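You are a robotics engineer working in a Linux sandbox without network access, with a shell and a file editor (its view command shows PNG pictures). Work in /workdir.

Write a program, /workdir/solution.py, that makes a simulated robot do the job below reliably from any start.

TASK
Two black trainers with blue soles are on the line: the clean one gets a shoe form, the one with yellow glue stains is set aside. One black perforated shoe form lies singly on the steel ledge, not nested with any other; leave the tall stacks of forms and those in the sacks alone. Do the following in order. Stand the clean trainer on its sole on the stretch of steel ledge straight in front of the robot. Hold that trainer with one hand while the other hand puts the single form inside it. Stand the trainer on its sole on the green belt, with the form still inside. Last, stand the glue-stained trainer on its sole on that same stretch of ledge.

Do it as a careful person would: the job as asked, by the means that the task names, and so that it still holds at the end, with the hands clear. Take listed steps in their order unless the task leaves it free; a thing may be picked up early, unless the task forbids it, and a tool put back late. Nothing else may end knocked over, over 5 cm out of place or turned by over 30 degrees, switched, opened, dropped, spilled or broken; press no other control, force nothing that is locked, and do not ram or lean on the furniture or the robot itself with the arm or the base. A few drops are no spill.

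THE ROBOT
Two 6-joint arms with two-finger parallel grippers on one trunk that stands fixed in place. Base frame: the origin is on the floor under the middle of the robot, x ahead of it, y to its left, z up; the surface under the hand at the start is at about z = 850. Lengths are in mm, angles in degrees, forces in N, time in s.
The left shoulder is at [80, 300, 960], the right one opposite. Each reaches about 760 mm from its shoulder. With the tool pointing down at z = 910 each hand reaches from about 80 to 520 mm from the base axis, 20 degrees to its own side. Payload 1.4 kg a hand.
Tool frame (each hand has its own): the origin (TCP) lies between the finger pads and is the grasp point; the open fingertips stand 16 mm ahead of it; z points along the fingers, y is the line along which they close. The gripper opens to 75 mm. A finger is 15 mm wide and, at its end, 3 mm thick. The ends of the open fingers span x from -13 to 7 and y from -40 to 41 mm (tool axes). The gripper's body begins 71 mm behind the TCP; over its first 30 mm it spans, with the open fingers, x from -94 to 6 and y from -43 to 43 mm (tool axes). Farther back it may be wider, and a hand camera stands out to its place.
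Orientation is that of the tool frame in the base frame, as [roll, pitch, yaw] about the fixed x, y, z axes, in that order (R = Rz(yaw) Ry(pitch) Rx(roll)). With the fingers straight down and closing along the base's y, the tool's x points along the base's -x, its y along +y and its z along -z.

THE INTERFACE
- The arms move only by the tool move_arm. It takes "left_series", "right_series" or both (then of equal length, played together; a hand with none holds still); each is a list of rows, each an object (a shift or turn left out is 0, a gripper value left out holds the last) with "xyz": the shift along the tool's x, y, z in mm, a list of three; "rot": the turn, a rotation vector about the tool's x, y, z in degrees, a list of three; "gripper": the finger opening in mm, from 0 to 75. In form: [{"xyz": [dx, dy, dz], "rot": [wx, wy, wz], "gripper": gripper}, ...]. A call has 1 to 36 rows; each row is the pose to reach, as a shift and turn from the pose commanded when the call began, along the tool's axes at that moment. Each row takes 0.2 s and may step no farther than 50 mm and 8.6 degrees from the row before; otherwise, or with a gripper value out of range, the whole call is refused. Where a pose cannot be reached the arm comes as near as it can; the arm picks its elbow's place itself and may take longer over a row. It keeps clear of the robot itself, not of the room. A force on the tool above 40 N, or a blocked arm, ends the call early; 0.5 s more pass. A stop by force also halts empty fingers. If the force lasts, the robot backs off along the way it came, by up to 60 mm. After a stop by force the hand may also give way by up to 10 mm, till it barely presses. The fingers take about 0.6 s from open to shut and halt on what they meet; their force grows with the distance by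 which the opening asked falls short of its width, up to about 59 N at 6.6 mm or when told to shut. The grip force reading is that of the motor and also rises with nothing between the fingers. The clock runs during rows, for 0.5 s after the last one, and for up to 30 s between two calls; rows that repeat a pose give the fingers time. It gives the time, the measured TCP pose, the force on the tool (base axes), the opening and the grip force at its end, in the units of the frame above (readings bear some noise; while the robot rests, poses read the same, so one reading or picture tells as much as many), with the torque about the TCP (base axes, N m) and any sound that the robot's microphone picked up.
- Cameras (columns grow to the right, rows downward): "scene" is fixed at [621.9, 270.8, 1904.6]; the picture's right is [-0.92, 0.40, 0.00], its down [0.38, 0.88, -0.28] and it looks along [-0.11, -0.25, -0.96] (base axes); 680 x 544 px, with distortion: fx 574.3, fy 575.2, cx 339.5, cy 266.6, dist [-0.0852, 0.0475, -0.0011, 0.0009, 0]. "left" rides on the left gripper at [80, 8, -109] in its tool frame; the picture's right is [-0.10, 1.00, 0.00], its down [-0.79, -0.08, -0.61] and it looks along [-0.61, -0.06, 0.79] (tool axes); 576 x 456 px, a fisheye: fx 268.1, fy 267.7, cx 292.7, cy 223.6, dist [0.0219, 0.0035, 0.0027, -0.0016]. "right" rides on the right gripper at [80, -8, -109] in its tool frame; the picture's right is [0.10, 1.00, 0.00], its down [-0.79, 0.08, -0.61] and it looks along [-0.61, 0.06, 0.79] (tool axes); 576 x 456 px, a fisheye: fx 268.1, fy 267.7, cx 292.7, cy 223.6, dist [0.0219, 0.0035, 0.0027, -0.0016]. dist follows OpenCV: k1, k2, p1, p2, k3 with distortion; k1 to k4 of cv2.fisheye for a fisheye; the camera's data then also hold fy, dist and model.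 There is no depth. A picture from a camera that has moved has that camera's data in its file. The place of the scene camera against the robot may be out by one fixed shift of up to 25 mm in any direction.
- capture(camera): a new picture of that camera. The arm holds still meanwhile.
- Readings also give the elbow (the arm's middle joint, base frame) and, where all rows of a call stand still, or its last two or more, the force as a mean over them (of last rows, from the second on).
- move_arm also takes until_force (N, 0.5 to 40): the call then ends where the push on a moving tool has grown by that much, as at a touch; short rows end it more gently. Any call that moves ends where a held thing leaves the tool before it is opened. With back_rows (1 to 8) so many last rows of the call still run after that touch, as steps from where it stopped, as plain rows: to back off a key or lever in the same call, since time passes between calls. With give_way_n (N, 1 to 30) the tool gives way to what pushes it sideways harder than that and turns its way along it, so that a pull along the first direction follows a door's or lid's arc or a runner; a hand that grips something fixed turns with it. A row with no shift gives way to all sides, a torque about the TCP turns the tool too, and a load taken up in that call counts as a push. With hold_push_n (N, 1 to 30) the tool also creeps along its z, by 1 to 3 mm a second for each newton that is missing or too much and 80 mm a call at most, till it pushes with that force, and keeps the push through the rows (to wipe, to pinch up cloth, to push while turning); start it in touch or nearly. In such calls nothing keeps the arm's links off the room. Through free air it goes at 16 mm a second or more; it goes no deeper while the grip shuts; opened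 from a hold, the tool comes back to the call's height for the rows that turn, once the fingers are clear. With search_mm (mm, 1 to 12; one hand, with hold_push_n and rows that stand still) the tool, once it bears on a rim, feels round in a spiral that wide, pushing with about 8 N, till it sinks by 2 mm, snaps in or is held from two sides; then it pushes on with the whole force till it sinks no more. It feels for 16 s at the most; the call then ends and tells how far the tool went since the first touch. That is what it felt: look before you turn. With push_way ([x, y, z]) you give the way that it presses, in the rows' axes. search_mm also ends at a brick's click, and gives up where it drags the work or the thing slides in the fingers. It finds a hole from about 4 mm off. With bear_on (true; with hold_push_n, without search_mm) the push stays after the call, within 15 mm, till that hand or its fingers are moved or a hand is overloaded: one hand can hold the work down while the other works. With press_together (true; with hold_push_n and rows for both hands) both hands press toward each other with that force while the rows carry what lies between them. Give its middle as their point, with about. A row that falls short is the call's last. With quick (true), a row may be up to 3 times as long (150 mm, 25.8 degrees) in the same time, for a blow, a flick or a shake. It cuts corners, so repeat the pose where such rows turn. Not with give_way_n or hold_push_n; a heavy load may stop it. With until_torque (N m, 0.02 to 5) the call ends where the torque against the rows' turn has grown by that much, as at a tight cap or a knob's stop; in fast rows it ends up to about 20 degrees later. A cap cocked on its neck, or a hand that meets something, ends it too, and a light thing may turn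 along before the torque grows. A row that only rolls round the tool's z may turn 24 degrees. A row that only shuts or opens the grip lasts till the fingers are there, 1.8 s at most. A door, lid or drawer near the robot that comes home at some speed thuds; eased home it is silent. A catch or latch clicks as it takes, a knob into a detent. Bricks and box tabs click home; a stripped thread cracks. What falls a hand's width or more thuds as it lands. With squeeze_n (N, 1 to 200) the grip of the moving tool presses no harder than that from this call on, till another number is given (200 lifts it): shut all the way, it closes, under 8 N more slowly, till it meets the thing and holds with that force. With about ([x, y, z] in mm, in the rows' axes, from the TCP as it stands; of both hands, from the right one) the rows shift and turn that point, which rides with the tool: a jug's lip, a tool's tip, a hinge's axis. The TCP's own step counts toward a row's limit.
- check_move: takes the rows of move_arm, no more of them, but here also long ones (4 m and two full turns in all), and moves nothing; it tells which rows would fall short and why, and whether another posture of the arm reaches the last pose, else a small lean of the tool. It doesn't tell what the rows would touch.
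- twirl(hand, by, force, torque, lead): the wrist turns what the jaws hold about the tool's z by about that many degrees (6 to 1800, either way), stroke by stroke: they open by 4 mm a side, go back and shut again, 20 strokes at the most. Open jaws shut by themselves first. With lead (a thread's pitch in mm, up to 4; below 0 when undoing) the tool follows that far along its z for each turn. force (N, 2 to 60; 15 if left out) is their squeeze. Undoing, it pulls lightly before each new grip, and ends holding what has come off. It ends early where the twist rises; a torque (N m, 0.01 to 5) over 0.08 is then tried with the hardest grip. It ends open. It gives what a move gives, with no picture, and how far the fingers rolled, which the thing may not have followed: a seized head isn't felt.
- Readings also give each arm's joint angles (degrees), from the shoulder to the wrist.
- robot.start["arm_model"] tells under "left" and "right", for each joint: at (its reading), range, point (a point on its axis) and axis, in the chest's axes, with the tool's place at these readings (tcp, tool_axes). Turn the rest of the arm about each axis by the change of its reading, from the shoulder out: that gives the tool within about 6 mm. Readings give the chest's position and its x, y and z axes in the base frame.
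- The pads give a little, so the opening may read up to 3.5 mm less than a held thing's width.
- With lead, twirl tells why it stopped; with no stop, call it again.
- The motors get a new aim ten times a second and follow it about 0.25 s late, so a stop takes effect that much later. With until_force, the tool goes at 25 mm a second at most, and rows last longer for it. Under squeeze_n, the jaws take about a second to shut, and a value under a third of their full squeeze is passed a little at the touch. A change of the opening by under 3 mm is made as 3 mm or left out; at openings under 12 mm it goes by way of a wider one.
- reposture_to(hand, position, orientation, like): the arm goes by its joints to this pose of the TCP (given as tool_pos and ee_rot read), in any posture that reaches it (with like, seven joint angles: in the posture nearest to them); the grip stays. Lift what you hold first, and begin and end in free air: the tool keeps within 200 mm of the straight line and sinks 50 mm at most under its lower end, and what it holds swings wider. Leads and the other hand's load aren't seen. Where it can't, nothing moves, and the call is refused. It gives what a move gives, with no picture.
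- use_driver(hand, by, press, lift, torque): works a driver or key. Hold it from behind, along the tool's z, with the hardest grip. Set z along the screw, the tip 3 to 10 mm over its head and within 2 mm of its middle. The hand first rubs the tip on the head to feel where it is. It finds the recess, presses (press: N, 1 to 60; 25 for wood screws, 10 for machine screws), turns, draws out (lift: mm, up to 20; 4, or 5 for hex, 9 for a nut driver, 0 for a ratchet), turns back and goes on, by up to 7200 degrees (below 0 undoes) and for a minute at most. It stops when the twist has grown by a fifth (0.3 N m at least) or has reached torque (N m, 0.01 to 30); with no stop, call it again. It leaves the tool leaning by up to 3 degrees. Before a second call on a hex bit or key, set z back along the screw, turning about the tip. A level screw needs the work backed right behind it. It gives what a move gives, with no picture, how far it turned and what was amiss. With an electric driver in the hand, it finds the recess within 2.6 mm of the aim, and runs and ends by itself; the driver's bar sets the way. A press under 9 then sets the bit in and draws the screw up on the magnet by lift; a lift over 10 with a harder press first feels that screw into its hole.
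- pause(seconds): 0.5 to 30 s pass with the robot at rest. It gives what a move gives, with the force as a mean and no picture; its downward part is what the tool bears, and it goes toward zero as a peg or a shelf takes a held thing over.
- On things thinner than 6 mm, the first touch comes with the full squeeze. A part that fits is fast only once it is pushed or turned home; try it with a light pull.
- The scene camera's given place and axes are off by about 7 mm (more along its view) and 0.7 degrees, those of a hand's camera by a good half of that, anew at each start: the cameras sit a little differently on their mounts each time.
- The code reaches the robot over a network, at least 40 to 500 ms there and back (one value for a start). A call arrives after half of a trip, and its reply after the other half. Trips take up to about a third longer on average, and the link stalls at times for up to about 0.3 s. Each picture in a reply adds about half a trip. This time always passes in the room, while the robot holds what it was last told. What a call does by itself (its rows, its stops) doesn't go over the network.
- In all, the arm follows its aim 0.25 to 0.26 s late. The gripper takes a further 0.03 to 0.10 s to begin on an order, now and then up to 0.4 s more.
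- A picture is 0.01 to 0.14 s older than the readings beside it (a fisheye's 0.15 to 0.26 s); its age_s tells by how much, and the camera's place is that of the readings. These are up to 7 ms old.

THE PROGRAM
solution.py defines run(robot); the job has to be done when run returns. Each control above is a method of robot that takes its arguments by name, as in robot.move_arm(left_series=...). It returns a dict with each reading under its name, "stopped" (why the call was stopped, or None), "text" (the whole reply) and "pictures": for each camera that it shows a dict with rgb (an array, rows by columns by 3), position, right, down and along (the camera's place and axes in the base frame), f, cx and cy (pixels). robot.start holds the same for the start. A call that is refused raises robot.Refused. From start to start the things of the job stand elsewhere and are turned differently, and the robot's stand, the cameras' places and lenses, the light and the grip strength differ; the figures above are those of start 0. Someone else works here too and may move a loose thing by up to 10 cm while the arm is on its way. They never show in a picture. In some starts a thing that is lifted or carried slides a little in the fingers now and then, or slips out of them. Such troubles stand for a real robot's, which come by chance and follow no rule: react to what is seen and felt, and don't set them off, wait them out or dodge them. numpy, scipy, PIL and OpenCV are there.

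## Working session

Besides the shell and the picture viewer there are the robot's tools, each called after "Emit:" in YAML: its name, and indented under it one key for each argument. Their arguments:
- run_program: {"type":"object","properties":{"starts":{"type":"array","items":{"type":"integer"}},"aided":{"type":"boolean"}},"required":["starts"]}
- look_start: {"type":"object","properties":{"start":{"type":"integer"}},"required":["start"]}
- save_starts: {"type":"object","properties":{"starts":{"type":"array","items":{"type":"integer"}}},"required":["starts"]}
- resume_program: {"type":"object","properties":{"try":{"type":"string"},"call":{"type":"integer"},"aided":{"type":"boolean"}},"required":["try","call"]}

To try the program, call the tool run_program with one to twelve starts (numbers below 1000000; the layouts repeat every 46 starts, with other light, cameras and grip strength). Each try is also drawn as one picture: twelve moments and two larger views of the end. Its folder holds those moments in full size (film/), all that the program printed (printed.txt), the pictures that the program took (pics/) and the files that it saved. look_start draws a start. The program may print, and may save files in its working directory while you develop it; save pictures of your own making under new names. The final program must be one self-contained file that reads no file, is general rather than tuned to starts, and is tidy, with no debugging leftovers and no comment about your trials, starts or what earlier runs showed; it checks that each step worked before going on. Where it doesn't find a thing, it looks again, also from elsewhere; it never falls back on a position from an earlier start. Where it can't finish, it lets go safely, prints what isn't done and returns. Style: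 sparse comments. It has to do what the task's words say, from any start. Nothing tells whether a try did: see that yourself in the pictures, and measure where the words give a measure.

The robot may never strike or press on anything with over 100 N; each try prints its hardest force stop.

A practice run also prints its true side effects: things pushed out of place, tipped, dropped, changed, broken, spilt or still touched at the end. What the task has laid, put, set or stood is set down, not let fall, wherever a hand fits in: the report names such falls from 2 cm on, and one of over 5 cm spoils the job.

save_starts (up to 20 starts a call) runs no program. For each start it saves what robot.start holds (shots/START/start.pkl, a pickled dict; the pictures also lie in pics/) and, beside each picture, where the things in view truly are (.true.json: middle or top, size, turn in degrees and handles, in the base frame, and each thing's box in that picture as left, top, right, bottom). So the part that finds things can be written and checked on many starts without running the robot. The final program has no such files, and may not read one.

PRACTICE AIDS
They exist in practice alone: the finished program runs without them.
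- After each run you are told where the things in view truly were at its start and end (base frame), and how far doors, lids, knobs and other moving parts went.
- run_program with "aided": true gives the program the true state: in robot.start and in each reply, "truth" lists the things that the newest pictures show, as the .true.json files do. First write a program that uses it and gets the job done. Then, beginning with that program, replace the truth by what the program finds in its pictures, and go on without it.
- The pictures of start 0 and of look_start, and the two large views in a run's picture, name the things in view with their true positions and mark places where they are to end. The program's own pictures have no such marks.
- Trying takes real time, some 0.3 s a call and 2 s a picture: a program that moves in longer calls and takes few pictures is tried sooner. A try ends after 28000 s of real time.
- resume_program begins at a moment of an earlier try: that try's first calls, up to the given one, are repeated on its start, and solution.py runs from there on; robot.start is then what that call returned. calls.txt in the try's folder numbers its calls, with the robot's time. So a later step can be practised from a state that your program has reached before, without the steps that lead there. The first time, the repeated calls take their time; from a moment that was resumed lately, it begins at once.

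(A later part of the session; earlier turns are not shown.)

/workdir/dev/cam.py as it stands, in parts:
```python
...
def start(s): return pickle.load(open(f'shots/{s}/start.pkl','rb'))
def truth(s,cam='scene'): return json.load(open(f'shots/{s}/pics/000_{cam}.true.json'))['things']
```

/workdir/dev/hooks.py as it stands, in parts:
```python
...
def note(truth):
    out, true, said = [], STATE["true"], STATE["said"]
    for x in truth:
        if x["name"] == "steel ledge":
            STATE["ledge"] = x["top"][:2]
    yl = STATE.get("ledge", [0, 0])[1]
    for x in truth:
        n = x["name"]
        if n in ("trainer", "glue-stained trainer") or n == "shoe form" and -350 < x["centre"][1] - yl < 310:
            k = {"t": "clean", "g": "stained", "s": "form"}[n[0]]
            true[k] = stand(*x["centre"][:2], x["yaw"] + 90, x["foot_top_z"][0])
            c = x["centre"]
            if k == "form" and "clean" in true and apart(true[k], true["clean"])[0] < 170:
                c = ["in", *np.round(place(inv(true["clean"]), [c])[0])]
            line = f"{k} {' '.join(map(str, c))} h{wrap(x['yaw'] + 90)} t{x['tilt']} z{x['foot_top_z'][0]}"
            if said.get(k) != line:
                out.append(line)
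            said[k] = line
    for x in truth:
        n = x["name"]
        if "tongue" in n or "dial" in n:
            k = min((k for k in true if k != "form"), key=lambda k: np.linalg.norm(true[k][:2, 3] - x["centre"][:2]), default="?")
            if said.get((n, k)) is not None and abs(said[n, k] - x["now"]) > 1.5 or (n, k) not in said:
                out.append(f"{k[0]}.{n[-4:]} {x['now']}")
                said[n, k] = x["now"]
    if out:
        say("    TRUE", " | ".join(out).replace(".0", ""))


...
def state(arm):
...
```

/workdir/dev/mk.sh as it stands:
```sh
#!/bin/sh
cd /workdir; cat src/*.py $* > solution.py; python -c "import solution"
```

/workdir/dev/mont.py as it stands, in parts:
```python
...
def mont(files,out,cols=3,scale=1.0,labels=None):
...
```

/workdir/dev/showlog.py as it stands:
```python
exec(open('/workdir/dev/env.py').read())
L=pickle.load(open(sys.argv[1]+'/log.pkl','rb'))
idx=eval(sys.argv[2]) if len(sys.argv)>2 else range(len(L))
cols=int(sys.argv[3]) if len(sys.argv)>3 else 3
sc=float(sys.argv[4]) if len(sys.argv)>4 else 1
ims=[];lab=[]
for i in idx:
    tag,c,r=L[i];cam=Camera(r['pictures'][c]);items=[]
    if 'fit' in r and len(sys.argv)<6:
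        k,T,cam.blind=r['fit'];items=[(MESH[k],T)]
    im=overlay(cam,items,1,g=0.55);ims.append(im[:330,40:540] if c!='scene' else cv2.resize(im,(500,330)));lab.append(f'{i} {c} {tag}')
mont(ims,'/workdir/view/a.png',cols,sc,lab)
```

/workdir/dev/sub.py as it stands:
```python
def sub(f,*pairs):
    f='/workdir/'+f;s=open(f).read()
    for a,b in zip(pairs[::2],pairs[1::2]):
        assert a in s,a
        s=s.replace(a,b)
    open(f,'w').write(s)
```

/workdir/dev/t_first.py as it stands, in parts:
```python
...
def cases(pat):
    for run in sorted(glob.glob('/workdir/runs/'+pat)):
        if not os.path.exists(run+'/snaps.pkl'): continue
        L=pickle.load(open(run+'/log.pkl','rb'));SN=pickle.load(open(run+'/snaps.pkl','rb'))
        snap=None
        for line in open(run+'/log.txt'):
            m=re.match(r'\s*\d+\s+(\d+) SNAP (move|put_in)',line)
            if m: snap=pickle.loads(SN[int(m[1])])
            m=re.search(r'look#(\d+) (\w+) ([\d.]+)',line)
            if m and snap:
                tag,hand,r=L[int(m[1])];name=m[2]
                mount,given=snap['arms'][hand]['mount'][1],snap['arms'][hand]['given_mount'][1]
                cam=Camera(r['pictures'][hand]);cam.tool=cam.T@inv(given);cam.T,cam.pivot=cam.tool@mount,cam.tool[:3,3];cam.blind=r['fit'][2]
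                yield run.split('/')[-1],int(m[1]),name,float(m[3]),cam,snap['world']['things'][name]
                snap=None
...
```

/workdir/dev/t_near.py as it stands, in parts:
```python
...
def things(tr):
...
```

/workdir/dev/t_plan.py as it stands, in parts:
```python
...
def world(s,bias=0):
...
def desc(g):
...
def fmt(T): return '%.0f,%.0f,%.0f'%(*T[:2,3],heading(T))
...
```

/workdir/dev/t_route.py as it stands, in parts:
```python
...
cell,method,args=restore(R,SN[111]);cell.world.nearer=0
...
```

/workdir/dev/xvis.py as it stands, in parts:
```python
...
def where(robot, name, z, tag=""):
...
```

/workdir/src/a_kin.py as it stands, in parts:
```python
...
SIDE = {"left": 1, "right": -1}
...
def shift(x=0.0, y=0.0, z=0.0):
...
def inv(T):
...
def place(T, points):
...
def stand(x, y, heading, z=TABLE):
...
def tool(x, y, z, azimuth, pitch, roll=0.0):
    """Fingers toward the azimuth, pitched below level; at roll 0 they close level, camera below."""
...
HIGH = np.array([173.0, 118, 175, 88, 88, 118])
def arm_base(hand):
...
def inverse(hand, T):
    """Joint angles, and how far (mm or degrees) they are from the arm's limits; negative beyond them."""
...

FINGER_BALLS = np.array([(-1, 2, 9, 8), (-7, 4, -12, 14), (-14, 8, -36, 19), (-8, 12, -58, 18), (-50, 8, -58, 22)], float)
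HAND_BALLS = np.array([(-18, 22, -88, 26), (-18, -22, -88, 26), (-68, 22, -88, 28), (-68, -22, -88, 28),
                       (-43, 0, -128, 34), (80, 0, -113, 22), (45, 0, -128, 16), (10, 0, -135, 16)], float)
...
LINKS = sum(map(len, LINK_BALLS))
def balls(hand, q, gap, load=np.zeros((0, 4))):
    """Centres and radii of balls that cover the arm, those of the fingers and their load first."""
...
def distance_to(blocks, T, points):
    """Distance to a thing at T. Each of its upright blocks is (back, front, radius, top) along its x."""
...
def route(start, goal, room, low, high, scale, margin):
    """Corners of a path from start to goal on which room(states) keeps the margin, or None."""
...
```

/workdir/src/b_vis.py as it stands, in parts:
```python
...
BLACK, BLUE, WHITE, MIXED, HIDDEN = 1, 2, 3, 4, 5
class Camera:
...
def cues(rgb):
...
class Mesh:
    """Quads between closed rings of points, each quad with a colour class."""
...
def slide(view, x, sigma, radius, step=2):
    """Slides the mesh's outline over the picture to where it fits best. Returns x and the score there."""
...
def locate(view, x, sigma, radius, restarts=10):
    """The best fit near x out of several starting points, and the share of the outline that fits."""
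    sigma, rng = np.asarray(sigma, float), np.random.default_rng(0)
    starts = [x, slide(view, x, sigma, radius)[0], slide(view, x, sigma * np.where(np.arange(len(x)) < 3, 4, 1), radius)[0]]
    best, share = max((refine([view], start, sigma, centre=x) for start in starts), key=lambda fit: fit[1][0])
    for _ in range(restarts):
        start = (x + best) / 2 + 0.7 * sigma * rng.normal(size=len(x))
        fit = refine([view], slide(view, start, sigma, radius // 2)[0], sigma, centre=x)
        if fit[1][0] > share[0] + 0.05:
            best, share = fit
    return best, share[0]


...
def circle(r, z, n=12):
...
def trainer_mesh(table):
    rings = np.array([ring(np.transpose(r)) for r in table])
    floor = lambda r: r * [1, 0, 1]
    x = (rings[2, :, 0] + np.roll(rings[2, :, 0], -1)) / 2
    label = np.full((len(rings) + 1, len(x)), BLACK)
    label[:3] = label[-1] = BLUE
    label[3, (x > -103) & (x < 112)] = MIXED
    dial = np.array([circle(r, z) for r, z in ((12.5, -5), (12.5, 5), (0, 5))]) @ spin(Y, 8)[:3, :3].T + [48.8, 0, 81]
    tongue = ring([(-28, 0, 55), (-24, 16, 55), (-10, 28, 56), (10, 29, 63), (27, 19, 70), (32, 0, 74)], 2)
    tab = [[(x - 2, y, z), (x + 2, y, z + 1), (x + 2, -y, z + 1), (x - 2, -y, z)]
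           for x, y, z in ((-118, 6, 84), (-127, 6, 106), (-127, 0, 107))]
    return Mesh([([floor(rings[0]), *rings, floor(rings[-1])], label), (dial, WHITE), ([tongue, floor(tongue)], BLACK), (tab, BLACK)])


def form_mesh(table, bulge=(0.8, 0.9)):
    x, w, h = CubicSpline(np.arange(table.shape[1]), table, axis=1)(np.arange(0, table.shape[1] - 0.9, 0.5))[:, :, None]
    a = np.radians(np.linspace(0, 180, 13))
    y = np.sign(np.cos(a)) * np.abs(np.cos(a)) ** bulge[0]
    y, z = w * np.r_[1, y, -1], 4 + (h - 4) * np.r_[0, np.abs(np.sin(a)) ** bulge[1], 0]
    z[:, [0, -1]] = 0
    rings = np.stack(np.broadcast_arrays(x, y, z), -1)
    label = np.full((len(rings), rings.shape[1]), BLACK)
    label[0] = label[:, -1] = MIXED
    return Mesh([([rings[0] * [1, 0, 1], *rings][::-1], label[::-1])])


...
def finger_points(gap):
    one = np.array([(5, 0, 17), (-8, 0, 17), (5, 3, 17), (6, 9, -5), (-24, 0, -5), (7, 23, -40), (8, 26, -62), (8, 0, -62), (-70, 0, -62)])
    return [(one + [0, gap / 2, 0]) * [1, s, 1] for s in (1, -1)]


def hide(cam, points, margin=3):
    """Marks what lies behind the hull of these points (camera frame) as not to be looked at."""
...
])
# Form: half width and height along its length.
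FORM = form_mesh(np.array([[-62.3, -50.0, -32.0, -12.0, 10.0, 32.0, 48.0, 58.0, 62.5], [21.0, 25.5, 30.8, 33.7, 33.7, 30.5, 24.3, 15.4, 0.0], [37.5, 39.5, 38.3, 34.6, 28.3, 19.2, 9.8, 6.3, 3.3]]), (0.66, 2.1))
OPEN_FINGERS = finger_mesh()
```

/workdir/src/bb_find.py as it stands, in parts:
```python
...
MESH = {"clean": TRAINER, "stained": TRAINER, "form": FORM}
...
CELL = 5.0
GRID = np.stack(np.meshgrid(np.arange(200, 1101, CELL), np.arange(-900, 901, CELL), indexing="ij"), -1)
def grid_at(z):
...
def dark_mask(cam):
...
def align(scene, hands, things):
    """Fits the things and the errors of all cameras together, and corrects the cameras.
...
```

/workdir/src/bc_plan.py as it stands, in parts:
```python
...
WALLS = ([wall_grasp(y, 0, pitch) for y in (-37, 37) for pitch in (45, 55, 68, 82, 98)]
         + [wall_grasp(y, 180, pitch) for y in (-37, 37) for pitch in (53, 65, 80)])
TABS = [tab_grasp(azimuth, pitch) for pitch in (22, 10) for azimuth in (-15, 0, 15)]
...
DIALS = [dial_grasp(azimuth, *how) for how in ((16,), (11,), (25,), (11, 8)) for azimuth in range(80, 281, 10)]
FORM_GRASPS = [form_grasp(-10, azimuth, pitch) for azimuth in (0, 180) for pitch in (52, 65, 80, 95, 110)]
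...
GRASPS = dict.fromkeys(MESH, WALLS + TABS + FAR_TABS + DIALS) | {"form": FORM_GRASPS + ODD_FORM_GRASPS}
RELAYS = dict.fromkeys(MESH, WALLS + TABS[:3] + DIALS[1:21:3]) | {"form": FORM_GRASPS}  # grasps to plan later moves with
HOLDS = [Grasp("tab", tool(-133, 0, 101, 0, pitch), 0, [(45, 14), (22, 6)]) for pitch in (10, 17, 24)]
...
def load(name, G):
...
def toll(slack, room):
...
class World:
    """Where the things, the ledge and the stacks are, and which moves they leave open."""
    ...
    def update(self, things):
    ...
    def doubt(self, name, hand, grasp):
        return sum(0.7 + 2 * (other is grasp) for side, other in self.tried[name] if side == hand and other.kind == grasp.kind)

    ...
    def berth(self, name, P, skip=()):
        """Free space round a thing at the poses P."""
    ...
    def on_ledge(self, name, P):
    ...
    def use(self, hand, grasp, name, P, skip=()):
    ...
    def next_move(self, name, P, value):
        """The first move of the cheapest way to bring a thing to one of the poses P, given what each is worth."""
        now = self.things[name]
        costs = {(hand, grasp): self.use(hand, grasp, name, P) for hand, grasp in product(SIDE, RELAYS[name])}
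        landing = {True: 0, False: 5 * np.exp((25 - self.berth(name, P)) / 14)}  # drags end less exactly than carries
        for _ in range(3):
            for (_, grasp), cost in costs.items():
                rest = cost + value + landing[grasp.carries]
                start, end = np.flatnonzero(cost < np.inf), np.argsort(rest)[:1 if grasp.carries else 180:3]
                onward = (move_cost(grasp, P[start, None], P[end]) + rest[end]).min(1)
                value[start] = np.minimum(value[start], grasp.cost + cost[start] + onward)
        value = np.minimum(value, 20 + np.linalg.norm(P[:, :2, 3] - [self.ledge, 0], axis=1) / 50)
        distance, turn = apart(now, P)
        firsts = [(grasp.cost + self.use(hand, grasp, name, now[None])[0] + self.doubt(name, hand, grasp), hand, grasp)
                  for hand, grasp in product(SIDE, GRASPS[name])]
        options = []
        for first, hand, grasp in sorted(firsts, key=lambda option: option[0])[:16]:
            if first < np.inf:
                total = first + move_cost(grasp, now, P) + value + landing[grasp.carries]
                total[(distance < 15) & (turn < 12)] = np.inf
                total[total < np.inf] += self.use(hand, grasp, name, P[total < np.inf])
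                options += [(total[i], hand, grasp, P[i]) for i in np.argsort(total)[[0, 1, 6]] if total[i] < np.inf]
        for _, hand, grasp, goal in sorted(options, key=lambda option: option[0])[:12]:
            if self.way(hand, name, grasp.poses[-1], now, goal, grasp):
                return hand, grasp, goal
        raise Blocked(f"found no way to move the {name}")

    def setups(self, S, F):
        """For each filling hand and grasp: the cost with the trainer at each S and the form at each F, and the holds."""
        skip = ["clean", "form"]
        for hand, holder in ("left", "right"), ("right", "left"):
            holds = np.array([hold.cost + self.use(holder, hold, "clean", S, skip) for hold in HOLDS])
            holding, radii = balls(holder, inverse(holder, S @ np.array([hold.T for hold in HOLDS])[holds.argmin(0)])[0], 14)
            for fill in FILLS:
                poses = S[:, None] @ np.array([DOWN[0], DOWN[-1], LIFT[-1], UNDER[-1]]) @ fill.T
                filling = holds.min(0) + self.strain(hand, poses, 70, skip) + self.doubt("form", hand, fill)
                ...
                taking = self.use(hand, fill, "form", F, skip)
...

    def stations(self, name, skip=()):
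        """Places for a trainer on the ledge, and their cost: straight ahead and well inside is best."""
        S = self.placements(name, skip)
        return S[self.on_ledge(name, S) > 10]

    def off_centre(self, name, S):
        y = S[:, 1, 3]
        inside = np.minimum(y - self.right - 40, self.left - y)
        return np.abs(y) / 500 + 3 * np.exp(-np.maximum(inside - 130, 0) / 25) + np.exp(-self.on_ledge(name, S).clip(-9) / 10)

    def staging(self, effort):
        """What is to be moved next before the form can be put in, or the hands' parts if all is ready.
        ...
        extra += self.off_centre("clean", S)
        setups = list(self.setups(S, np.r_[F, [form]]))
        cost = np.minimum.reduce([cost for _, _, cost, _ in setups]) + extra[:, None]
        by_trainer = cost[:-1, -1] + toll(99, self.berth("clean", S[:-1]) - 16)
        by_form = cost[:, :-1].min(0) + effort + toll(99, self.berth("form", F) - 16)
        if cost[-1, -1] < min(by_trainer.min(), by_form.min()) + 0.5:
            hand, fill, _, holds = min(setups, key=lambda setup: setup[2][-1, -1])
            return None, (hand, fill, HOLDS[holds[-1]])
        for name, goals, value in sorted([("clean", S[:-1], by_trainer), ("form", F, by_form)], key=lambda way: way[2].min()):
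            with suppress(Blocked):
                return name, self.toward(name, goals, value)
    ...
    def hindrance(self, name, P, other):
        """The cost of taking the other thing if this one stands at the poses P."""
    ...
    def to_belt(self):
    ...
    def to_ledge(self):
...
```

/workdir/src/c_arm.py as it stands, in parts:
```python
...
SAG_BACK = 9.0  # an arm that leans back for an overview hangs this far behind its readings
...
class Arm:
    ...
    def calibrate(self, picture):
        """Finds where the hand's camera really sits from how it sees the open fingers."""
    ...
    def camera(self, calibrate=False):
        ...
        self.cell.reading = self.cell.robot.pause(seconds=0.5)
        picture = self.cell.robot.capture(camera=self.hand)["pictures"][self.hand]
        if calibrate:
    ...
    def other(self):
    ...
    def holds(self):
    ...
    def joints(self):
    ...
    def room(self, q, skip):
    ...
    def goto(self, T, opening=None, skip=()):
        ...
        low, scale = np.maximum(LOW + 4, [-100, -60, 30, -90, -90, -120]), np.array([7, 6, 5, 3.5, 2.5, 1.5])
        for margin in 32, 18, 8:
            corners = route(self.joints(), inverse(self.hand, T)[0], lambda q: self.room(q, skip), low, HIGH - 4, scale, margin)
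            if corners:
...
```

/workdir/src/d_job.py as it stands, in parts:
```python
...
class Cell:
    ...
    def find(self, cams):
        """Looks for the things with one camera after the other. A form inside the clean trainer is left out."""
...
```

```bash
cd /workdir; cat /tmp/bash_jobs.1000/1173ad3de076/rc 2>/dev/null; wc -l /tmp/m0.txt /tmp/m1.txt; cat /tmp/m[01].txt | awk '{print $1,$2}' | sort | uniq -c | tr '\n' ';'; echo; grep -hE "^(FAIL|LOOP)" /tmp/m[01].txt | cut -c1-330; grep -n "foot" src/c_arm.py; grep -c hindrance src/bc_plan.py
```

```text
0
   92 /tmp/m0.txt
   88 /tmp/m1.txt
  180 total
      2 FAIL 7;      1 LOOP 15;     29 ok 10;      7 ok 11;      3 ok 12;      2 ok 13;      1 ok 14;     24 ok 7;     52 ok 8;     59 ok 9;
LOOP 15 28.2 SHOVE 450,151,-24 Fl:form0/80>505,155,-90 Fl:form-0/85>525,155,-90 Cl:tab90/4>785,185,-30 Fl:form-0/85>505,155,-90 Fl:form-0/85>525,155,-90 Fl:form-0/85>505,155,-90 Fl:form180/88>405,95,-105 Fl:form-0/85>525,155,-90 Fl:form-0/85>505,155,-90 Fl:form-0/85>525,125,-90 Fl:form-0/85>525,155,-90 Fl:form-0/85>505,155,-90 F
FAIL 7 17.1 Cl:tab-15/22>704,175,15 Cl:wall0/45>364,-65,-90 SHOVE 449,-39,91 BLOCKED BLOCKED BLOCKED BLOCKED BLOCKED found no way to bring the trainer and the form together
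FAIL 7 17.3 Cl:tab-15/22>700,175,15 Cl:wall0/45>360,-65,-90 SHOVE 448,21,91 BLOCKED BLOCKED BLOCKED BLOCKED BLOCKED found no way to bring the trainer and the form together
119:        foot = (np.linalg.norm(centres[..., :2] - arm_base(self.hand)[:2], axis=-1) - radii)[..., :-LINKS].min(-1)
120:        return np.minimum.reduce([self.cell.world.room(own, skip), beside, above + 10, foot - 45])
2
```

```bash
cd /workdir; python - <<'E'
exec(open('/workdir/dev/sub.py').read())
sub('src/c_arm.py','''        foot = (np.linalg.norm(centres[..., :2] - arm_base(self.hand)[:2], axis=-1) - radii)[..., :-LINKS].min(-1)
        return np.minimum.reduce([self.cell.world.room(own, skip), beside, above + 10, foot - 45])''',
'''        foot = (distance_to([(0, 0, 45, 40)], shift(*arm_base(self.hand)), centres) - radii)[..., :-LINKS].min(-1)
        return np.minimum.reduce([self.cell.world.room(own, skip), beside, above + 10, foot])''')
E
python dev/t_route.py | sed 's/\. / /g; s/  */ /g' | awk 'NR<7 || NR%4==0' | head -16
cat > dev/t_dbg.py <<'E'
exec(open("/workdir/dev/t_plan.py").read().split("\nif __name__")[0])
inner=World.toward
def toward(self,name,goals,value):
    k=np.argsort(value)[:3];print('  toward',name,'%.1f'%value.min(),[fmt(goals[i]) for i in k],(value<np.inf).sum())
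    try: r=inner(self,name,goals,value);print('   ->',r[0],desc(r[1]),fmt(r[2]));return r
    except Blocked as e: print('   blocked',e);raise
World.toward=toward
way=World.way
def way2(self,hand,name,G,start,goal,grasp):
    r=way(self,hand,name,G,start,goal,grasp)
    if not r: print('    noway',hand,desc(grasp),fmt(goal))
    return r
World.way=way2
for s,bias,th in eval(sys.argv[1]):
    w=world(s,bias);w.things.update({k:stand(*v) for k,v in th.items()});print(s,{k:fmt(T) for k,T in w.things.items()})
    try: w.staging(2.9)
    except Blocked as e: print(e)
E
python dev/t_dbg.py "[(17,0,dict(clean=(364,-65,-90),form=(449,-39,91))),(17,0,dict(clean=(360,-65,-90),form=(448,21,91))),(28,-3,dict(clean=(785,185,-30),form=(523,155,-90))),(28,-3,dict(clean=(789,189,-34),form=(518,155,-92)))]"; grep -h "^LOOP" /tmp/m?.txt | cut -c300-; grep -hE "^ok 1[2-4]" /tmp/m?.txt | sed 's/:form[-0-9/]*//g' | cut -c1-330
```

```text
[17, 24, 56, 85, 111, 115, 119, 151, 199, 235, 267, 297]
[[-17.9 -22.8 124.5 51.2 -31.7 40.3]
 [-19.2 -20.7 124.2 49 -34 42.7]
 [-22.6 -6.4 122.9 31 -49.3 50.8]
 [-19.5 2.3 123.1 16.7 -59 47.8]]
[ 248 296 1035.] [ -1 -44 125 60 -1 1.] 81 15 49
[ 255 279 1029.] [ -3 -41 125 59 -5 7.] 84 15 44
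[ 269 235 1014.] [ -9 -34 125 56 -16 20.] 100 15 33
[274 188 999.] [-15 -27 125 53 -26 34.] 123 15 34
[275 161 992.] [-18 -22 124 51 -32 41.] 139 15 32
[283 145 990.] [-19 -20 124 48 -35 43.] 154 15 32
[314 93 980.] [-22 -9 123 35 -46 49.] 211 15 35
[332 72 973.] [-22 -4 123 26 -52 50.] 242 15 32
17 {'clean': '364,-65,-90', 'form': '449,-39,91', 'stained': '755,-152,102'}
  toward form 6.3 ['482,-155,105', '482,-125,105', '482,-95,105'] 128
   blocked found no way to move the form
  toward clean inf ['422,-155,45', '422,-155,135', '422,-155,-135'] 0
   blocked found no place for the clean
found no way to bring the trainer and the form together
17 {'clean': '360,-65,-90', 'form': '448,21,91', 'stained': '755,-152,102'}
  toward form 5.9 ['482,-155,105', '482,-125,105', '482,-95,105'] 132
   blocked found no way to move the form
  toward clean inf ['422,-155,45', '422,-155,135', '422,-155,-135'] 0
   blocked found no place for the clean
found no way to bring the trainer and the form together
28 {'clean': '785,185,-30', 'form': '523,155,-90', 'stained': '804,-133,13'}
  toward clean 7.1 ['409,35,90', '409,65,90', '469,125,-60'] 2
   -> left tab90/4 769,185,-30
28 {'clean': '789,189,-34', 'form': '518,155,-92', 'stained': '804,-133,13'}
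  toward clean 7.8 ['409,35,90', '469,125,-60', '469,125,-45'] 1
   -> left tab90/4 769,185,-30
,-90 Fl:form-0/85>505,155,-90 Fl:form-0/85>525,155,-90 Fl:form-0/85>505,155,-90 Fl:form-0/85>525,155,-90
ok 12 14.2 SHOVE 427,225,-130 Fl>476,255,-120 Fl>476,225,-120 Fl>476,255,-120 Cl:dial130/16>556,105,-150 Cl:wall180/53>356,195,90 Cr:wall0/45>356,285,90 FILLl Cr:wall0/45>456,165,30 Cl:wall0/45>736,285,15 Sl:dial-90/11>556,105,120 Sl:wall180/53>436,165,105
ok 14 15.0 SHOVE 402,192,-149 Fl>484,245,-120 Fl>484,275,-105 Fl>484,245,-120 Cl:tab90/4>784,215,-45 Cl:tab15/22>724,245,-30 Cl:wall0/45>544,125,15 Cr:wall0/45>364,185,90 FILLl Cr:wall0/45>584,95,15 Cl:tab0/22>784,155,15 BLOCKED BLOCKED Sr:dial140/11>464,65,-90
ok 12 15.1 Fl>484,245,-120 Fl>484,275,-105 Cl:tab90/4>784,215,-45 Cl:tab15/22>724,185,0 Cl:wall0/45>484,125,15 Cr:wall0/45>364,185,90 FILLl Cr:wall0/45>584,95,15 Cl:tab0/22>784,155,15 BLOCKED BLOCKED Sr:dial140/11>464,65,-90
ok 13 15.2 SHOVE 403,106,-149 Fl>484,245,-120 Fl>484,275,-105 Cl:tab90/4>784,215,-45 Cl:tab15/22>724,185,0 Cl:wall0/45>484,125,15 Cr:wall0/45>364,185,90 FILLl Cr:wall0/45>584,95,15 Cl:tab0/22>784,155,15 BLOCKED BLOCKED Sr:dial140/11>464,65,-90
ok 12 17.2 Cl:tab-15/22>699,175,15 Cl:wall0/45>359,-65,-90 SHOVE 502,45,91 Fl>479,205,-105 Fl>479,175,-105 Cl:wall0/45>459,25,0 Cr:wall0/45>359,85,90 FILLl Cr:wall0/45>559,115,15 Cl:tab0/22>779,175,15 Sr:dial-110/16>519,55,135 Sl:wall180/53>439,-5,105
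ok 13 15.3 Fl>484,245,-120 Fl>484,275,-105 Fl>484,245,-120 Cl:tab78/4>764,215,-30 Cl:tab-15/22>704,155,15 Cl:wall0/45>464,95,15 Cr:wall0/45>364,215,90 FILLl Cr:wall0/45>564,95,30 Cl:tab0/22>784,215,30 BLOCKED BLOCKED Sr:dial140/11>464,65,-90
```

```bash
cd /workdir; python - <<'E'
exec(open('/workdir/dev/sub.py').read())
sub('src/bc_plan.py',
'''        setups = list(self.setups(S, np.r_[F, [form]]))
        cost = np.minimum.reduce([cost for _, _, cost, _ in setups]) + extra[:, None]
''','''        setups = list(self.setups(S, np.r_[F, [form]]))
        cost = np.minimum.reduce([cost for _, _, cost, _ in setups]) + extra[:, None]
        in_the_way = self.hindrance("form", np.r_[F, [form]], "clean")
        cost[:-1] += in_the_way - in_the_way.min()
''',
'''        for name, goals, value in sorted([("clean", S[:-1], by_trainer), ("form", F, by_form)], key=lambda way: way[2].min()):
''','''        ways = sorted([("clean", S[:-1], by_trainer), ("form", F, by_form)], key=lambda way: way[2].min())
        make_room = "clean", S[:-1], extra[:-1] + toll(99, self.berth("clean", S[:-1]) - 55)
        for name, goals, value in [*ways, make_room]:
''',
'total[(distance < 15) & (turn < 12)] = np.inf','total[(distance < (7 if name == "form" else 15)) & (turn < 12)] = np.inf')
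E
export OMP_NUM_THREADS=1 OPENBLAS_NUM_THREADS=1; (timeout 560 python dev/t_mc.py "[14,28]" "range(8)" > /tmp/n0.txt 2>&1 &  timeout 560 python dev/t_mc.py "[15,17]" "range(8)" > /tmp/n1.txt 2>&1; wait); cat /tmp/n[01].txt | sed 's/:form[-0-9/]*//g; s/FILL.*/FILL/; s/:\(wall\|tab\|dial\)[-0-9/]*/\1/g' | sort -k3,3 | cut -c1-250
```

```text
ok 8 14.0 Fl>481,225,-120 Fl>481,255,-120 Cldial>561,105,-150 Clwall>361,285,90 FILL
ok 9 14.1 SHOVE 420,134,-130 Fl>502,165,-90 Cldial>582,405,-135 Clwall>362,285,90 FILL
ok 12 14.2 SHOVE 427,225,-130 Fl>476,255,-120 Fl>476,225,-120 Fl>476,255,-120 Cldial>556,105,-150 Clwall>356,195,90 Crwall>356,285,90 FILL
ok 7 14.3 SHOVE 496,234,-130 Cldial>522,405,-165 Clwall>362,285,90 FILL
ok 13 14.4 SHOVE 447,206,-130 Fl>490,255,-120 Fl>490,225,-120 Fl>490,255,-120 Fl>490,225,-120 Fl>490,225,-120 Cldial>530,405,-165 Clwall>370,285,90 FILL
ok 8 14.5 SHOVE 489,73,-130 Fl>477,225,-120 Cldial>537,435,-150 Clwall>357,285,90 FILL
ok 8 14.6 Fl>485,225,-120 Fl>485,255,-120 Cldial>545,105,-150 Clwall>365,285,90 FILL
ok 9 14.7 Fl>483,225,-120 Fl>483,255,-120 Fl>483,225,-120 Cldial>523,405,-165 Clwall>363,285,90 FILL
ok 14 15.0 SHOVE 402,192,-149 Fl>484,245,-120 Fl>484,275,-105 Fl>484,275,-105 Cltab>784,215,-45 Cltab>724,185,0 Clwall>464,125,15 Crwall>364,185,90 FILL
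ok 12 15.1 Fl>484,245,-120 Fl>484,275,-105 Cltab>784,215,-45 Cltab>724,185,0 Clwall>484,125,15 Crwall>364,185,90 FILL
ok 13 15.2 SHOVE 403,106,-149 Fl>484,245,-120 Fl>484,275,-105 Cltab>784,215,-45 Cltab>724,185,0 Clwall>484,125,15 Crwall>364,185,90 FILL
ok 13 15.3 Fl>484,245,-120 Fl>484,275,-105 Fl>484,275,-105 Cltab>784,215,-45 Cltab>704,185,0 Clwall>504,125,15 Crwall>364,185,90 FILL
ok 12 15.4 SHOVE 383,187,-149 Fl>484,245,-120 Cltab>784,215,-45 Cltab>724,245,-30 Clwall>464,95,15 Crwall>364,215,90 FILL
ok 13 15.5 SHOVE 474,82,-149 Fl>477,245,-120 Cltab>777,185,-30 Fl>477,185,-120 Cltab>717,215,-30 Clwall>457,35,0 Crwall>357,215,90 FILL
ok 12 15.6 Fl>487,275,-105 Cltab>787,215,-45 Fl>487,215,-120 Cltab>727,245,-30 Clwall>467,65,15 Crwall>367,215,90 FILL
ok 13 15.7 SHOVE 437,96,-149 Fl>486,275,-105 Cltab>786,185,-30 Fl>486,215,-120 Cltab>706,155,15 Crtab>586,65,30 Crwall>366,215,90 FILL
ok 8 17.0 Fl>486,-125,105 Crtab>666,145,15 Clwall>366,-35,-90 FILL
ok 8 17.1 SHOVE 481,-64,91 Fl>484,-125,105 Crtab>644,115,30 Clwall>364,-35,-90 FILL
ok 8 17.2 SHOVE 500,78,91 Fl>479,-125,105 Crtab>639,115,30 Clwall>359,-35,-90 FILL
ok 8 17.3 SHOVE 501,77,91 Fl>480,-125,105 Crtab>640,115,30 Clwall>360,-35,-90 FILL
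ok 10 17.4 Fl>480,-125,105 Fl>480,175,-120 Fl>480,205,-105 Crtab>580,55,30 Crwall>360,115,90 FILL
ok 7 17.5 Fl>480,-125,105 Crtab>640,115,30 Clwall>360,-35,-90 FILL
ok 7 17.6 Fl>482,-125,105 Crtab>642,115,30 Clwall>362,-35,-90 FILL
ok 9 17.7 SHOVE 450,60,91 Fl>487,-125,105 Crtab>667,145,15 Clwall>367,-35,-90 FILL
ok 9 28.0 Fl>429,-85,-45 Fr>529,-205,90 Cltab>729,185,-30 Clwall>409,-85,-90 FILL
ok 9 28.1 Fl>424,-55,-45 Fr>524,-205,90 Cltab>724,185,-30 Clwall>404,-85,-90 FILL
ok 11 28.2 SHOVE 450,151,-24 Fl>425,-55,-45 Fr>525,-205,90 Cltab>725,185,-30 Cltab>725,155,-30 Clwall>405,-85,-90 FILL
ok 10 28.3 SHOVE 477,92,-24 Fl>454,-25,-30 Fr>534,-205,75 Cltab>734,185,-30 Clwall>414,-55,-90 FILL
ok 9 28.4 Fl>430,-85,-45 Fr>530,-205,90 Cltab>730,185,-30 Clwall>410,-85,-90 FILL
ok 10 28.5 SHOVE 513,2,-24 Fl>436,-85,-45 Fr>536,-205,75 Cltab>736,185,-30 Clwall>416,-85,-90 FILL
ok 9 28.6 Fl>429,-85,-45 Fr>529,-205,90 Cltab>729,185,-30 Clwall>409,-85,-90 FILL
ok 11 28.7 Fl>430,-85,-45 Fr>530,-205,90 Cltab>730,185,-30 Cltab>710,185,-30 Cltab>730,155,-30 Clwall>410,-85,-90 FILL
```

```bash
cd /workdir; python dev/t_dbg.py "[(14,0,dict(form=(484,227,-122))),(14,0,dict(form=(484,255,-122))),(15,0,dict(form=(484,245,-122))),(15,0,dict(form=(486,277,-103)))]" | cut -c1-150
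```

```text
14 {'clean': '831,294,-134', 'form': '484,227,-122', 'stained': '737,-47,59'}
  toward clean 8.1 ['362,285,90', '362,315,90', '362,255,90'] 3
   -> left dial140/11 522,405,-165
14 {'clean': '831,294,-134', 'form': '484,255,-122', 'stained': '737,-47,59'}
  toward clean 8.0 ['362,285,90', '362,315,90', '362,255,90'] 3
   -> left dial150/11 542,435,-165
15 {'clean': '824,233,-88', 'form': '484,245,-122', 'stained': '806,-101,-157'}
  toward clean 6.6 ['362,245,90', '362,215,90', '362,185,90'] 5
   -> left tab90/4 782,215,-45
15 {'clean': '824,233,-88', 'form': '486,277,-103', 'stained': '806,-101,-157'}
  toward clean 5.3 ['362,185,90', '362,215,90', '362,245,90'] 6
   -> left tab90/4 782,215,-45
```

```bash
cd /workdir; dev/mk.sh; awk 'length>120 {print FILENAME":"FNR": "length}' src/*.py | tr '\n' ' '; python -m pyflakes solution.py 2>&1 | head; python - <<'E'
import re,ast
s=open('/workdir/solution.py').read()
t=ast.parse(s)
names=[n.name for n in ast.walk(t) if isinstance(n,(ast.FunctionDef,ast.ClassDef))]+[x.id for n in t.body if isinstance(n,ast.Assign) for tt in n.targets for x in ast.walk(tt) if isinstance(x,ast.Name)]
names+=[x.attr for n in ast.walk(t) if isinstance(n,ast.Assign) for tt in n.targets for x in ast.walk(tt) if isinstance(x,ast.Attribute)]
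print([n for n in set(names) if len(re.findall(r'\b'+n+r'\b',s))<2])
print(len(s.splitlines()))
E
```

```text
src/a_kin.py:145: 122 src/b_vis.py:210: 124 src/b_vis.py:243: 134 src/b_vis.py:272: 139 src/b_vis.py:288: 156 src/b_vis.py:289: 159 src/b_vis.py:290: 165 src/b_vis.py:291: 164 src/b_vis.py:292: 161 src/b_vis.py:293: 162 src/b_vis.py:294: 160 src/b_vis.py:295: 160 src/b_vis.py:296: 160 src/b_vis.py:299: 209 src/bc_plan.py:62: 121 src/bc_plan.py:119: 127 src/bc_plan.py:218: 121 src/bc_plan.py:222: 125 src/bc_plan.py:244: 126 src/c_arm.py:128: 128 
python3.13: No module named pyflakes
['run']
1474
```

```bash
cd /workdir; python - <<'E'
exec(open('/workdir/dev/sub.py').read())
import re
sub('src/a_kin.py','''FINGER_BALLS = np.array([(-1, 2, 9, 8), (-7, 4, -12, 14), (-14, 8, -36, 19), (-8, 12, -58, 18), (-50, 8, -58, 22)], float)''',
'''FINGER_BALLS = np.array([(-1, 2, 9, 8), (-7, 4, -12, 14), (-14, 8, -36, 19), (-8, 12, -58, 18),
                         (-50, 8, -58, 22)], float)''')
sub('src/b_vis.py',
'''    starts = [x, slide(view, x, sigma, radius)[0], slide(view, x, sigma * np.where(np.arange(len(x)) < 3, 4, 1), radius)[0]]
''','''    mostly_turning = np.r_[4 * sigma[:3], sigma[3:]]
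    starts = [x, slide(view, x, sigma, radius)[0], slide(view, x, mostly_turning, radius)[0]]
''',
'''    return Mesh([([floor(rings[0]), *rings, floor(rings[-1])], label), (dial, WHITE), ([tongue, floor(tongue)], BLACK), (tab, BLACK)])''',
'''    body = [floor(rings[0]), *rings, floor(rings[-1])]
    return Mesh([(body, label), (dial, WHITE), ([tongue, floor(tongue)], BLACK), (tab, BLACK)])''',
'''    one = np.array([(5, 0, 17), (-8, 0, 17), (5, 3, 17), (6, 9, -5), (-24, 0, -5), (7, 23, -40), (8, 26, -62), (8, 0, -62), (-70, 0, -62)])''',
'''    one = np.array([(5, 0, 17), (-8, 0, 17), (5, 3, 17), (6, 9, -5), (-24, 0, -5),
                    (7, 23, -40), (8, 26, -62), (8, 0, -62), (-70, 0, -62)])''',
'''FORM = form_mesh(np.array([[-62.3, -50.0, -32.0, -12.0, 10.0, 32.0, 48.0, 58.0, 62.5], [21.0, 25.5, 30.8, 33.7, 33.7, 30.5, 24.3, 15.4, 0.0], [37.5, 39.5, 38.3, 34.6, 28.3, 19.2, 9.8, 6.3, 3.3]]), (0.66, 2.1))''',
'''FORM = form_mesh(np.array([[-62.3, -50.0, -32.0, -12.0, 10.0, 32.0, 48.0, 58.0, 62.5],
                           [21.0, 25.5, 30.8, 33.7, 33.7, 30.5, 24.3, 15.4, 0.0],
                           [37.5, 39.5, 38.3, 34.6, 28.3, 19.2, 9.8, 6.3, 3.3]]))''',
'def form_mesh(table, bulge=(0.8, 0.9)):','def form_mesh(table, bulge=(0.66, 2.1)):',
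'# Form: half width and height along its length.','# Form: x, half width and height along its length.')
s=open('/workdir/src/b_vis.py').read()
s=re.sub(r'(?m)^(    \[\[[-\d, ]+\],) (\[[-\d, ]+\], \[[-\d, ]+\]\],)$',r'\1\n     \2',s)
open('/workdir/src/b_vis.py','w').write(s)
sub('src/bc_plan.py',
'''RELAYS = dict.fromkeys(MESH, WALLS + TABS[:3] + DIALS[1:21:3]) | {"form": FORM_GRASPS}  # grasps to plan later moves with''',
'''LATER_GRASPS = dict.fromkeys(MESH, WALLS + TABS[:3] + DIALS[1:21:3]) | {"form": FORM_GRASPS}''',
'RELAYS[name]','LATER_GRASPS[name]',
'''        return sum(0.7 + 2 * (other is grasp) for side, other in self.tried[name] if side == hand and other.kind == grasp.kind)''',
'''        alike = [other for side, other in self.tried[name] if side == hand and other.kind == grasp.kind]
        return 0.7 * len(alike) + 2 * alike.count(grasp)''',
'''        """For each filling hand and grasp: the cost with the trainer at each S and the form at each F, and the holds."""''',
'''        """Each filling hand and grasp, its cost with the trainer at each S and the form at each F, and the holds."""''',
'''            holding, radii = balls(holder, inverse(holder, S @ np.array([hold.T for hold in HOLDS])[holds.argmin(0)])[0], 14)''',
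'''            best_hold = np.array([hold.T for hold in HOLDS])[holds.argmin(0)]
            holding, radii = balls(holder, inverse(holder, S @ best_hold)[0], 14)''',
'''        """Places for a trainer on the ledge, and their cost: straight ahead and well inside is best."""
''','',
'''        y = S[:, 1, 3]
        inside = np.minimum(y - self.right - 40, self.left - y)
        return np.abs(y) / 500 + 3 * np.exp(-np.maximum(inside - 130, 0) / 25) + np.exp(-self.on_ledge(name, S).clip(-9) / 10)''',
'''        """The cost of places on the ledge: straight ahead and well inside is best."""
        y = S[:, 1, 3]
        to_ends, to_edges = np.minimum(y - self.right - 40, self.left - y), self.on_ledge(name, S)
        return np.abs(y) / 500 + 3 * np.exp(-np.maximum(to_ends - 130, 0) / 25) + np.exp(-to_edges.clip(-9) / 10)''')
sub('src/c_arm.py',
'''        for margin in 32, 18, 8:
            corners = route(self.joints(), inverse(self.hand, T)[0], lambda q: self.room(q, skip), low, HIGH - 4, scale, margin)''',
'''        goal, room = inverse(self.hand, T)[0], lambda q: self.room(q, skip)
        for margin in 32, 18, 8:
            corners = route(self.joints(), goal, room, low, HIGH - 4, scale, margin)''')
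E
awk 'length>120 {print FILENAME":"FNR": "length}' src/*.py; dev/mk.sh dev/hooks.py; python dev/t_plan.py "[0,14]"; sed -n '/^# Trainer/,/^# Form/p' src/b_vis.py | head -6
```

```text
 0 Fl:form0/72>482,175,-105 Cl:dial170/16>502,-5,-165 Cl:wall180/53>362,85,90 FILL l form-0/82 tab0/24 Cr:wall0/45>542,145,15 Cl:tab0/22>782,205,15 Sr:dial100/11>462,-5,-90 12s
14 Fl:form180/58>482,225,-120 Fl:form180/65>482,255,-120 Fl:form180/65>482,255,-120 Cl:dial130/16>562,105,-150 Cl:wall180/53>362,195,90 Cr:wall0/45>362,285,90 FILL l form-0/89 tab0/24 Cl:dial-120/25>702,315,90 Sl:dial-90/11>562,135,120 Sl:wall180/53>442,165,105 15s
# Trainer: x, y, z of nine half rings from the sole up, over the collar and down to the insole.
TRAINER = trainer_mesh([
    [[-124, -118, -103, -84, -55, -20, 15, 50, 86, 110, 123, 128],
     [0, 19, 31, 37, 36, 33, 38, 42, 39, 29, 15, 0], [12, 7, 1, 0, 0, 0, 0, 0, 5, 9, 13, 14]],
    [[-126, -121, -108, -84, -55, -20, 15, 50, 86, 113, 126, 131],
     [0, 20, 35, 43, 43, 38, 44, 48, 45, 35, 19, 0], [18, 13, 8, 6, 5, 6, 5, 6, 10, 17, 21, 22]],
```

```bash
cd /workdir; cat > dev/t_106.py <<'E'
exec(open("/workdir/dev/t_plan.py").read().split("\nif __name__")[0])
SN=pickle.load(open('/workdir/runs/026_start106/snaps.pkl','rb'));s=pickle.loads(SN[max(SN)])
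w=World.__new__(World);vars(w).update(s['world'],tried={k:[] for k in MESH},nearer=0)
print({k:fmt(T) for k,T in w.things.items()})
h,g,goal=w.to_belt();print(h,desc(g),fmt(goal))
for C in (stand(678,305,88),stand(702,315,90),stand(900,600,0)):
    w.things['clean']=C;S=w.things['stained']
    o=sorted([(g.cost+w.use(h,g,'stained',S[None])[0],h,desc(g)) for h,g in product(SIDE,GRASPS['stained'])])[:4]
    print(fmt(C),[(round(a,1),b,c) for a,b,c in o],w.hindrance('clean',C[None],'stained'))
    try: h,g,goal=w.to_ledge();print('  ',h,desc(g),fmt(goal))
    except Blocked as e: print('  ',e)
E
python dev/t_106.py | sed 's/np.float64//g'; grep world runs/026_start106/log.txt | tail -3
```

```text
{'clean': '363,282,91', 'stained': '738,-45,60'}
left dial-120/25 698,305,90
678,305,88 [((1.1), 'right', 'tab0/22'), ((1.1), 'right', 'tab0/10'), ((1.4), 'right', 'tab-15/10'), ((1.5), 'right', 'tab-15/22')] [1.1]
   found no way to move the stained
702,315,90 [((1.1), 'right', 'tab0/22'), ((1.1), 'right', 'tab0/10'), ((1.4), 'right', 'tab-15/10'), ((1.5), 'right', 'tab-15/22')] [1.1]
   found no way to move the stained
900,600,0 [((1.1), 'right', 'tab0/22'), ((1.1), 'right', 'tab0/10'), ((1.4), 'right', 'tab-15/10'), ((1.5), 'right', 'tab-15/22')] [1.1]
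   found no way to move the stained
 431 313   world clean 676,306,90 | stained 738,-45,60
 431 314   world clean 676,306,90 | stained 738,-45,60
 431 315   world clean 676,306,90 | stained 738,-45,60
```

```bash
cd /workdir; cat > dev/t_map.py <<'E'
exec(open("/workdir/dev/env.py").read())
ims=[];lab=[]
for run in sys.argv[1:]:
    st=pickle.load(open(f'/workdir/runs/{run}/state.pkl','rb'));m=st['stacks'];x0,yl=st.get('ledge',(430,0))
    im=np.dstack([255-120*m.astype(np.uint8)]*3)[:110];im=cv2.resize(im,None,fx=2,fy=2,interpolation=0)
    for x,y in ((6,346),(-3,-395),(57,-507)):
        cv2.circle(im,(int((yl+y+900)/2.5),int((x0+x-200)/2.5)),14,(0,0,255),1)
    ims.append(im[::-1,::-1].copy());lab.append(run)
mont(ims,'/workdir/view/b.png',2,1,lab)
E
python dev/t_map.py 026_start106 024_start60 026_start107 026_start95; python dev/showlog.py runs/026_start106 "[0,1,2]" 3 1 x; python - <<'E'
import cv2,numpy as np
a,b=cv2.imread('/workdir/view/a.png'),cv2.imread('/workdir/view/b.png')
w=max(a.shape[1],b.shape[1]);p=lambda i:np.pad(i,((0,0),(0,w-i.shape[1]),(0,0)))
cv2.imwrite('/workdir/view/a.png',np.vstack([p(a),p(b)]))
E
```

```text
(no output)
```

View /workdir/view/a.png

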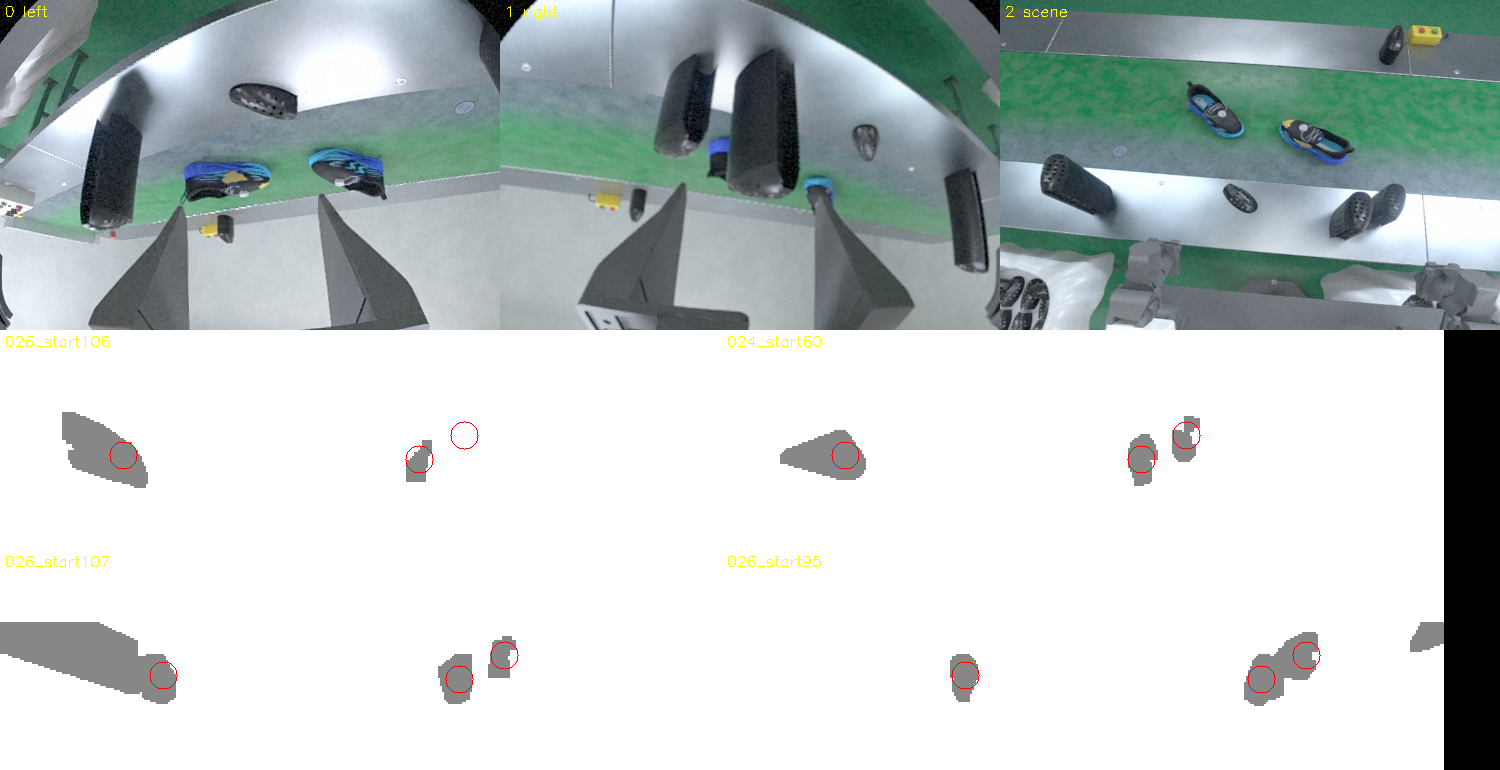

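```bash
cd /workdir; cat > dev/t_cache.py <<'E'
exec(open("/workdir/dev/env.py").read())
out=pickle.load(open('/workdir/dev/surveys.pkl','rb')) if os.path.exists('/workdir/dev/surveys.pkl') else {}
for run in sorted(glob.glob('/workdir/runs/0[2-9]*')):
    k=run.split('/')[-1]
    if k in out or not os.path.exists(run+'/log.pkl'): continue
    L=pickle.load(open(run+'/log.pkl','rb'))
    if len(L)<3 or [l[1] for l in L[:3]]!=['left','right','scene']: continue
    class R: start=start(0)
    cell=Cell(R);hands=[]
    for (_,h,r) in L[:2]:
        arm=cell.arms[h];p=r['pictures'][h];arm.calibrate(p);cam=Camera(p)
        cam.tool=cam.T@inv(arm.given_mount);cam.T,cam.pivot=shift(-SAG_BACK)@cam.tool@arm.mount,cam.tool[:3,3]
        for points in finger_points(75): hide(cam,place(inv(arm.mount),points),4)
        cam.blind[305:,150:440]=1;hands.append(cam)
    scene=Camera(L[2][2]['pictures']['scene'])
    try: things,e,hs=align(scene,hands,cell.find([scene,*hands]))
    except Setback as e: print(k,e);continue
    s=int(k.split('start')[1])%46
    led=[x for x in truth(s,'scene') if x['name']=='steel ledge'] if 0 else None
    st=pickle.load(open(run+'/state.pkl','rb'))
    for c in (scene,*hs): del c.cues,c.img
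    out[k]=dict(cams=[vars(c) for c in (scene,*hs)],things=things,layout=s,true=st.get('ledge'))
pickle.dump(out,open('/workdir/dev/surveys.pkl','wb'));print(len(out),[k for k in out if len(out[k]['cams'])<3 or not out[k]['true']])
E
timeout 570 python dev/t_cache.py
```

```text
52 []
```

```bash
cd /workdir; cat > dev/t_stk.py <<'E'
exec(open("/workdir/dev/env.py").read())
D=pickle.load(open('/workdir/dev/surveys.pkl','rb'))
def cams_of(k):
    cams=[]
    for d in D[k]['cams']:
        c=Camera.__new__(Camera);vars(c).update(d);c.img=cv2.GaussianBlur(c.rgb.astype(np.float32),(0,0),0.7);c.cues=cues(c.img);cams.append(c)
    return cams
ST=((6,346,12),(-3,-395,-10),(57,-507,-14))
def true_masks(k):
    x0,yl=D[k]['true']
    return [distance_to([(-30,24,32,400)],stand(x0+x,yl+y,h),grid_at(900))<0 for x,y,h in ST]
def score(fn,verbose=True):
    rows=[]
    for k in D:
        cams=cams_of(k);m=fn(cams,D[k]['true'][0]);d=cv2.distanceTransform(1-m,cv2.DIST_L2,5)*CELL
        T=true_masks(k);miss=[d[t].max() for t in T]
        dt=cv2.distanceTransform(1-(T[0]|T[1]|T[2]).astype(np.uint8),cv2.DIST_L2,5)*CELL
        yl=D[k]['true'][1];inner=(GRID[...,1]>yl-395)&(GRID[...,1]<yl+346)&(m>0)
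        rows.append([*miss,dt[inner].max() if inner.any() else 0])
    R=np.array(rows)
    print('miss median',np.median(R,0),'p90',np.percentile(R,90,axis=0),'max',R.max(0))
    if verbose: print(' '.join(f"{k[1:3]}_{k[9:]}:{'/'.join('%.0f'%v for v in r)}" for k,r in zip(D,R) if r[:3].max()>20 or r[3]>35))
    return R
if __name__=='__main__':
    score(find_stacks)
    ims=[]
    for k in sys.argv[1:]:
        for c in cams_of(k):
            im=c.rgb[...,::-1].copy();m=dark_mask(c)>0;im[m]=im[m]//2+np.uint8([0,0,100]);ims.append(cv2.resize(im,(500,400)))
    if ims: mont(ims,'/workdir/view/a.png',3,1,['']*len(ims))
E
python dev/t_stk.py 026_start106
```

```text
miss median [10.  5. 18. 14.] p90 [27.9 21.  35.7 24.7] max [ 35.   29.  125.8  42. ]
20_17:11/21/37/25 21_0:30/5/33/11 21_17:11/21/27/25 21_2:26/15/18/14 22_0:30/5/33/11 22_13:5/21/25/18 22_17:11/21/27/25 22_2:25/15/16/14 22_37:5/5/36/11 22_39:26/5/10/14 22_43:27/5/10/14 23_0:30/5/33/11 23_13:5/21/25/18 23_22:0/10/25/14 23_37:0/5/42/11 23_39:26/5/10/14 23_4:5/5/21/11 23_43:26/5/10/18 23_9:28/5/18/14 24_37:0/5/37/15 24_49:11/11/22/11 24_65:14/21/53/16 24_69:35/5/10/14 24_75:5/25/25/18 24_78:5/5/31/22 24_82:5/10/22/7 24_9:28/5/18/11 26_106:14/29/126/42 26_61:16/5/28/16
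```

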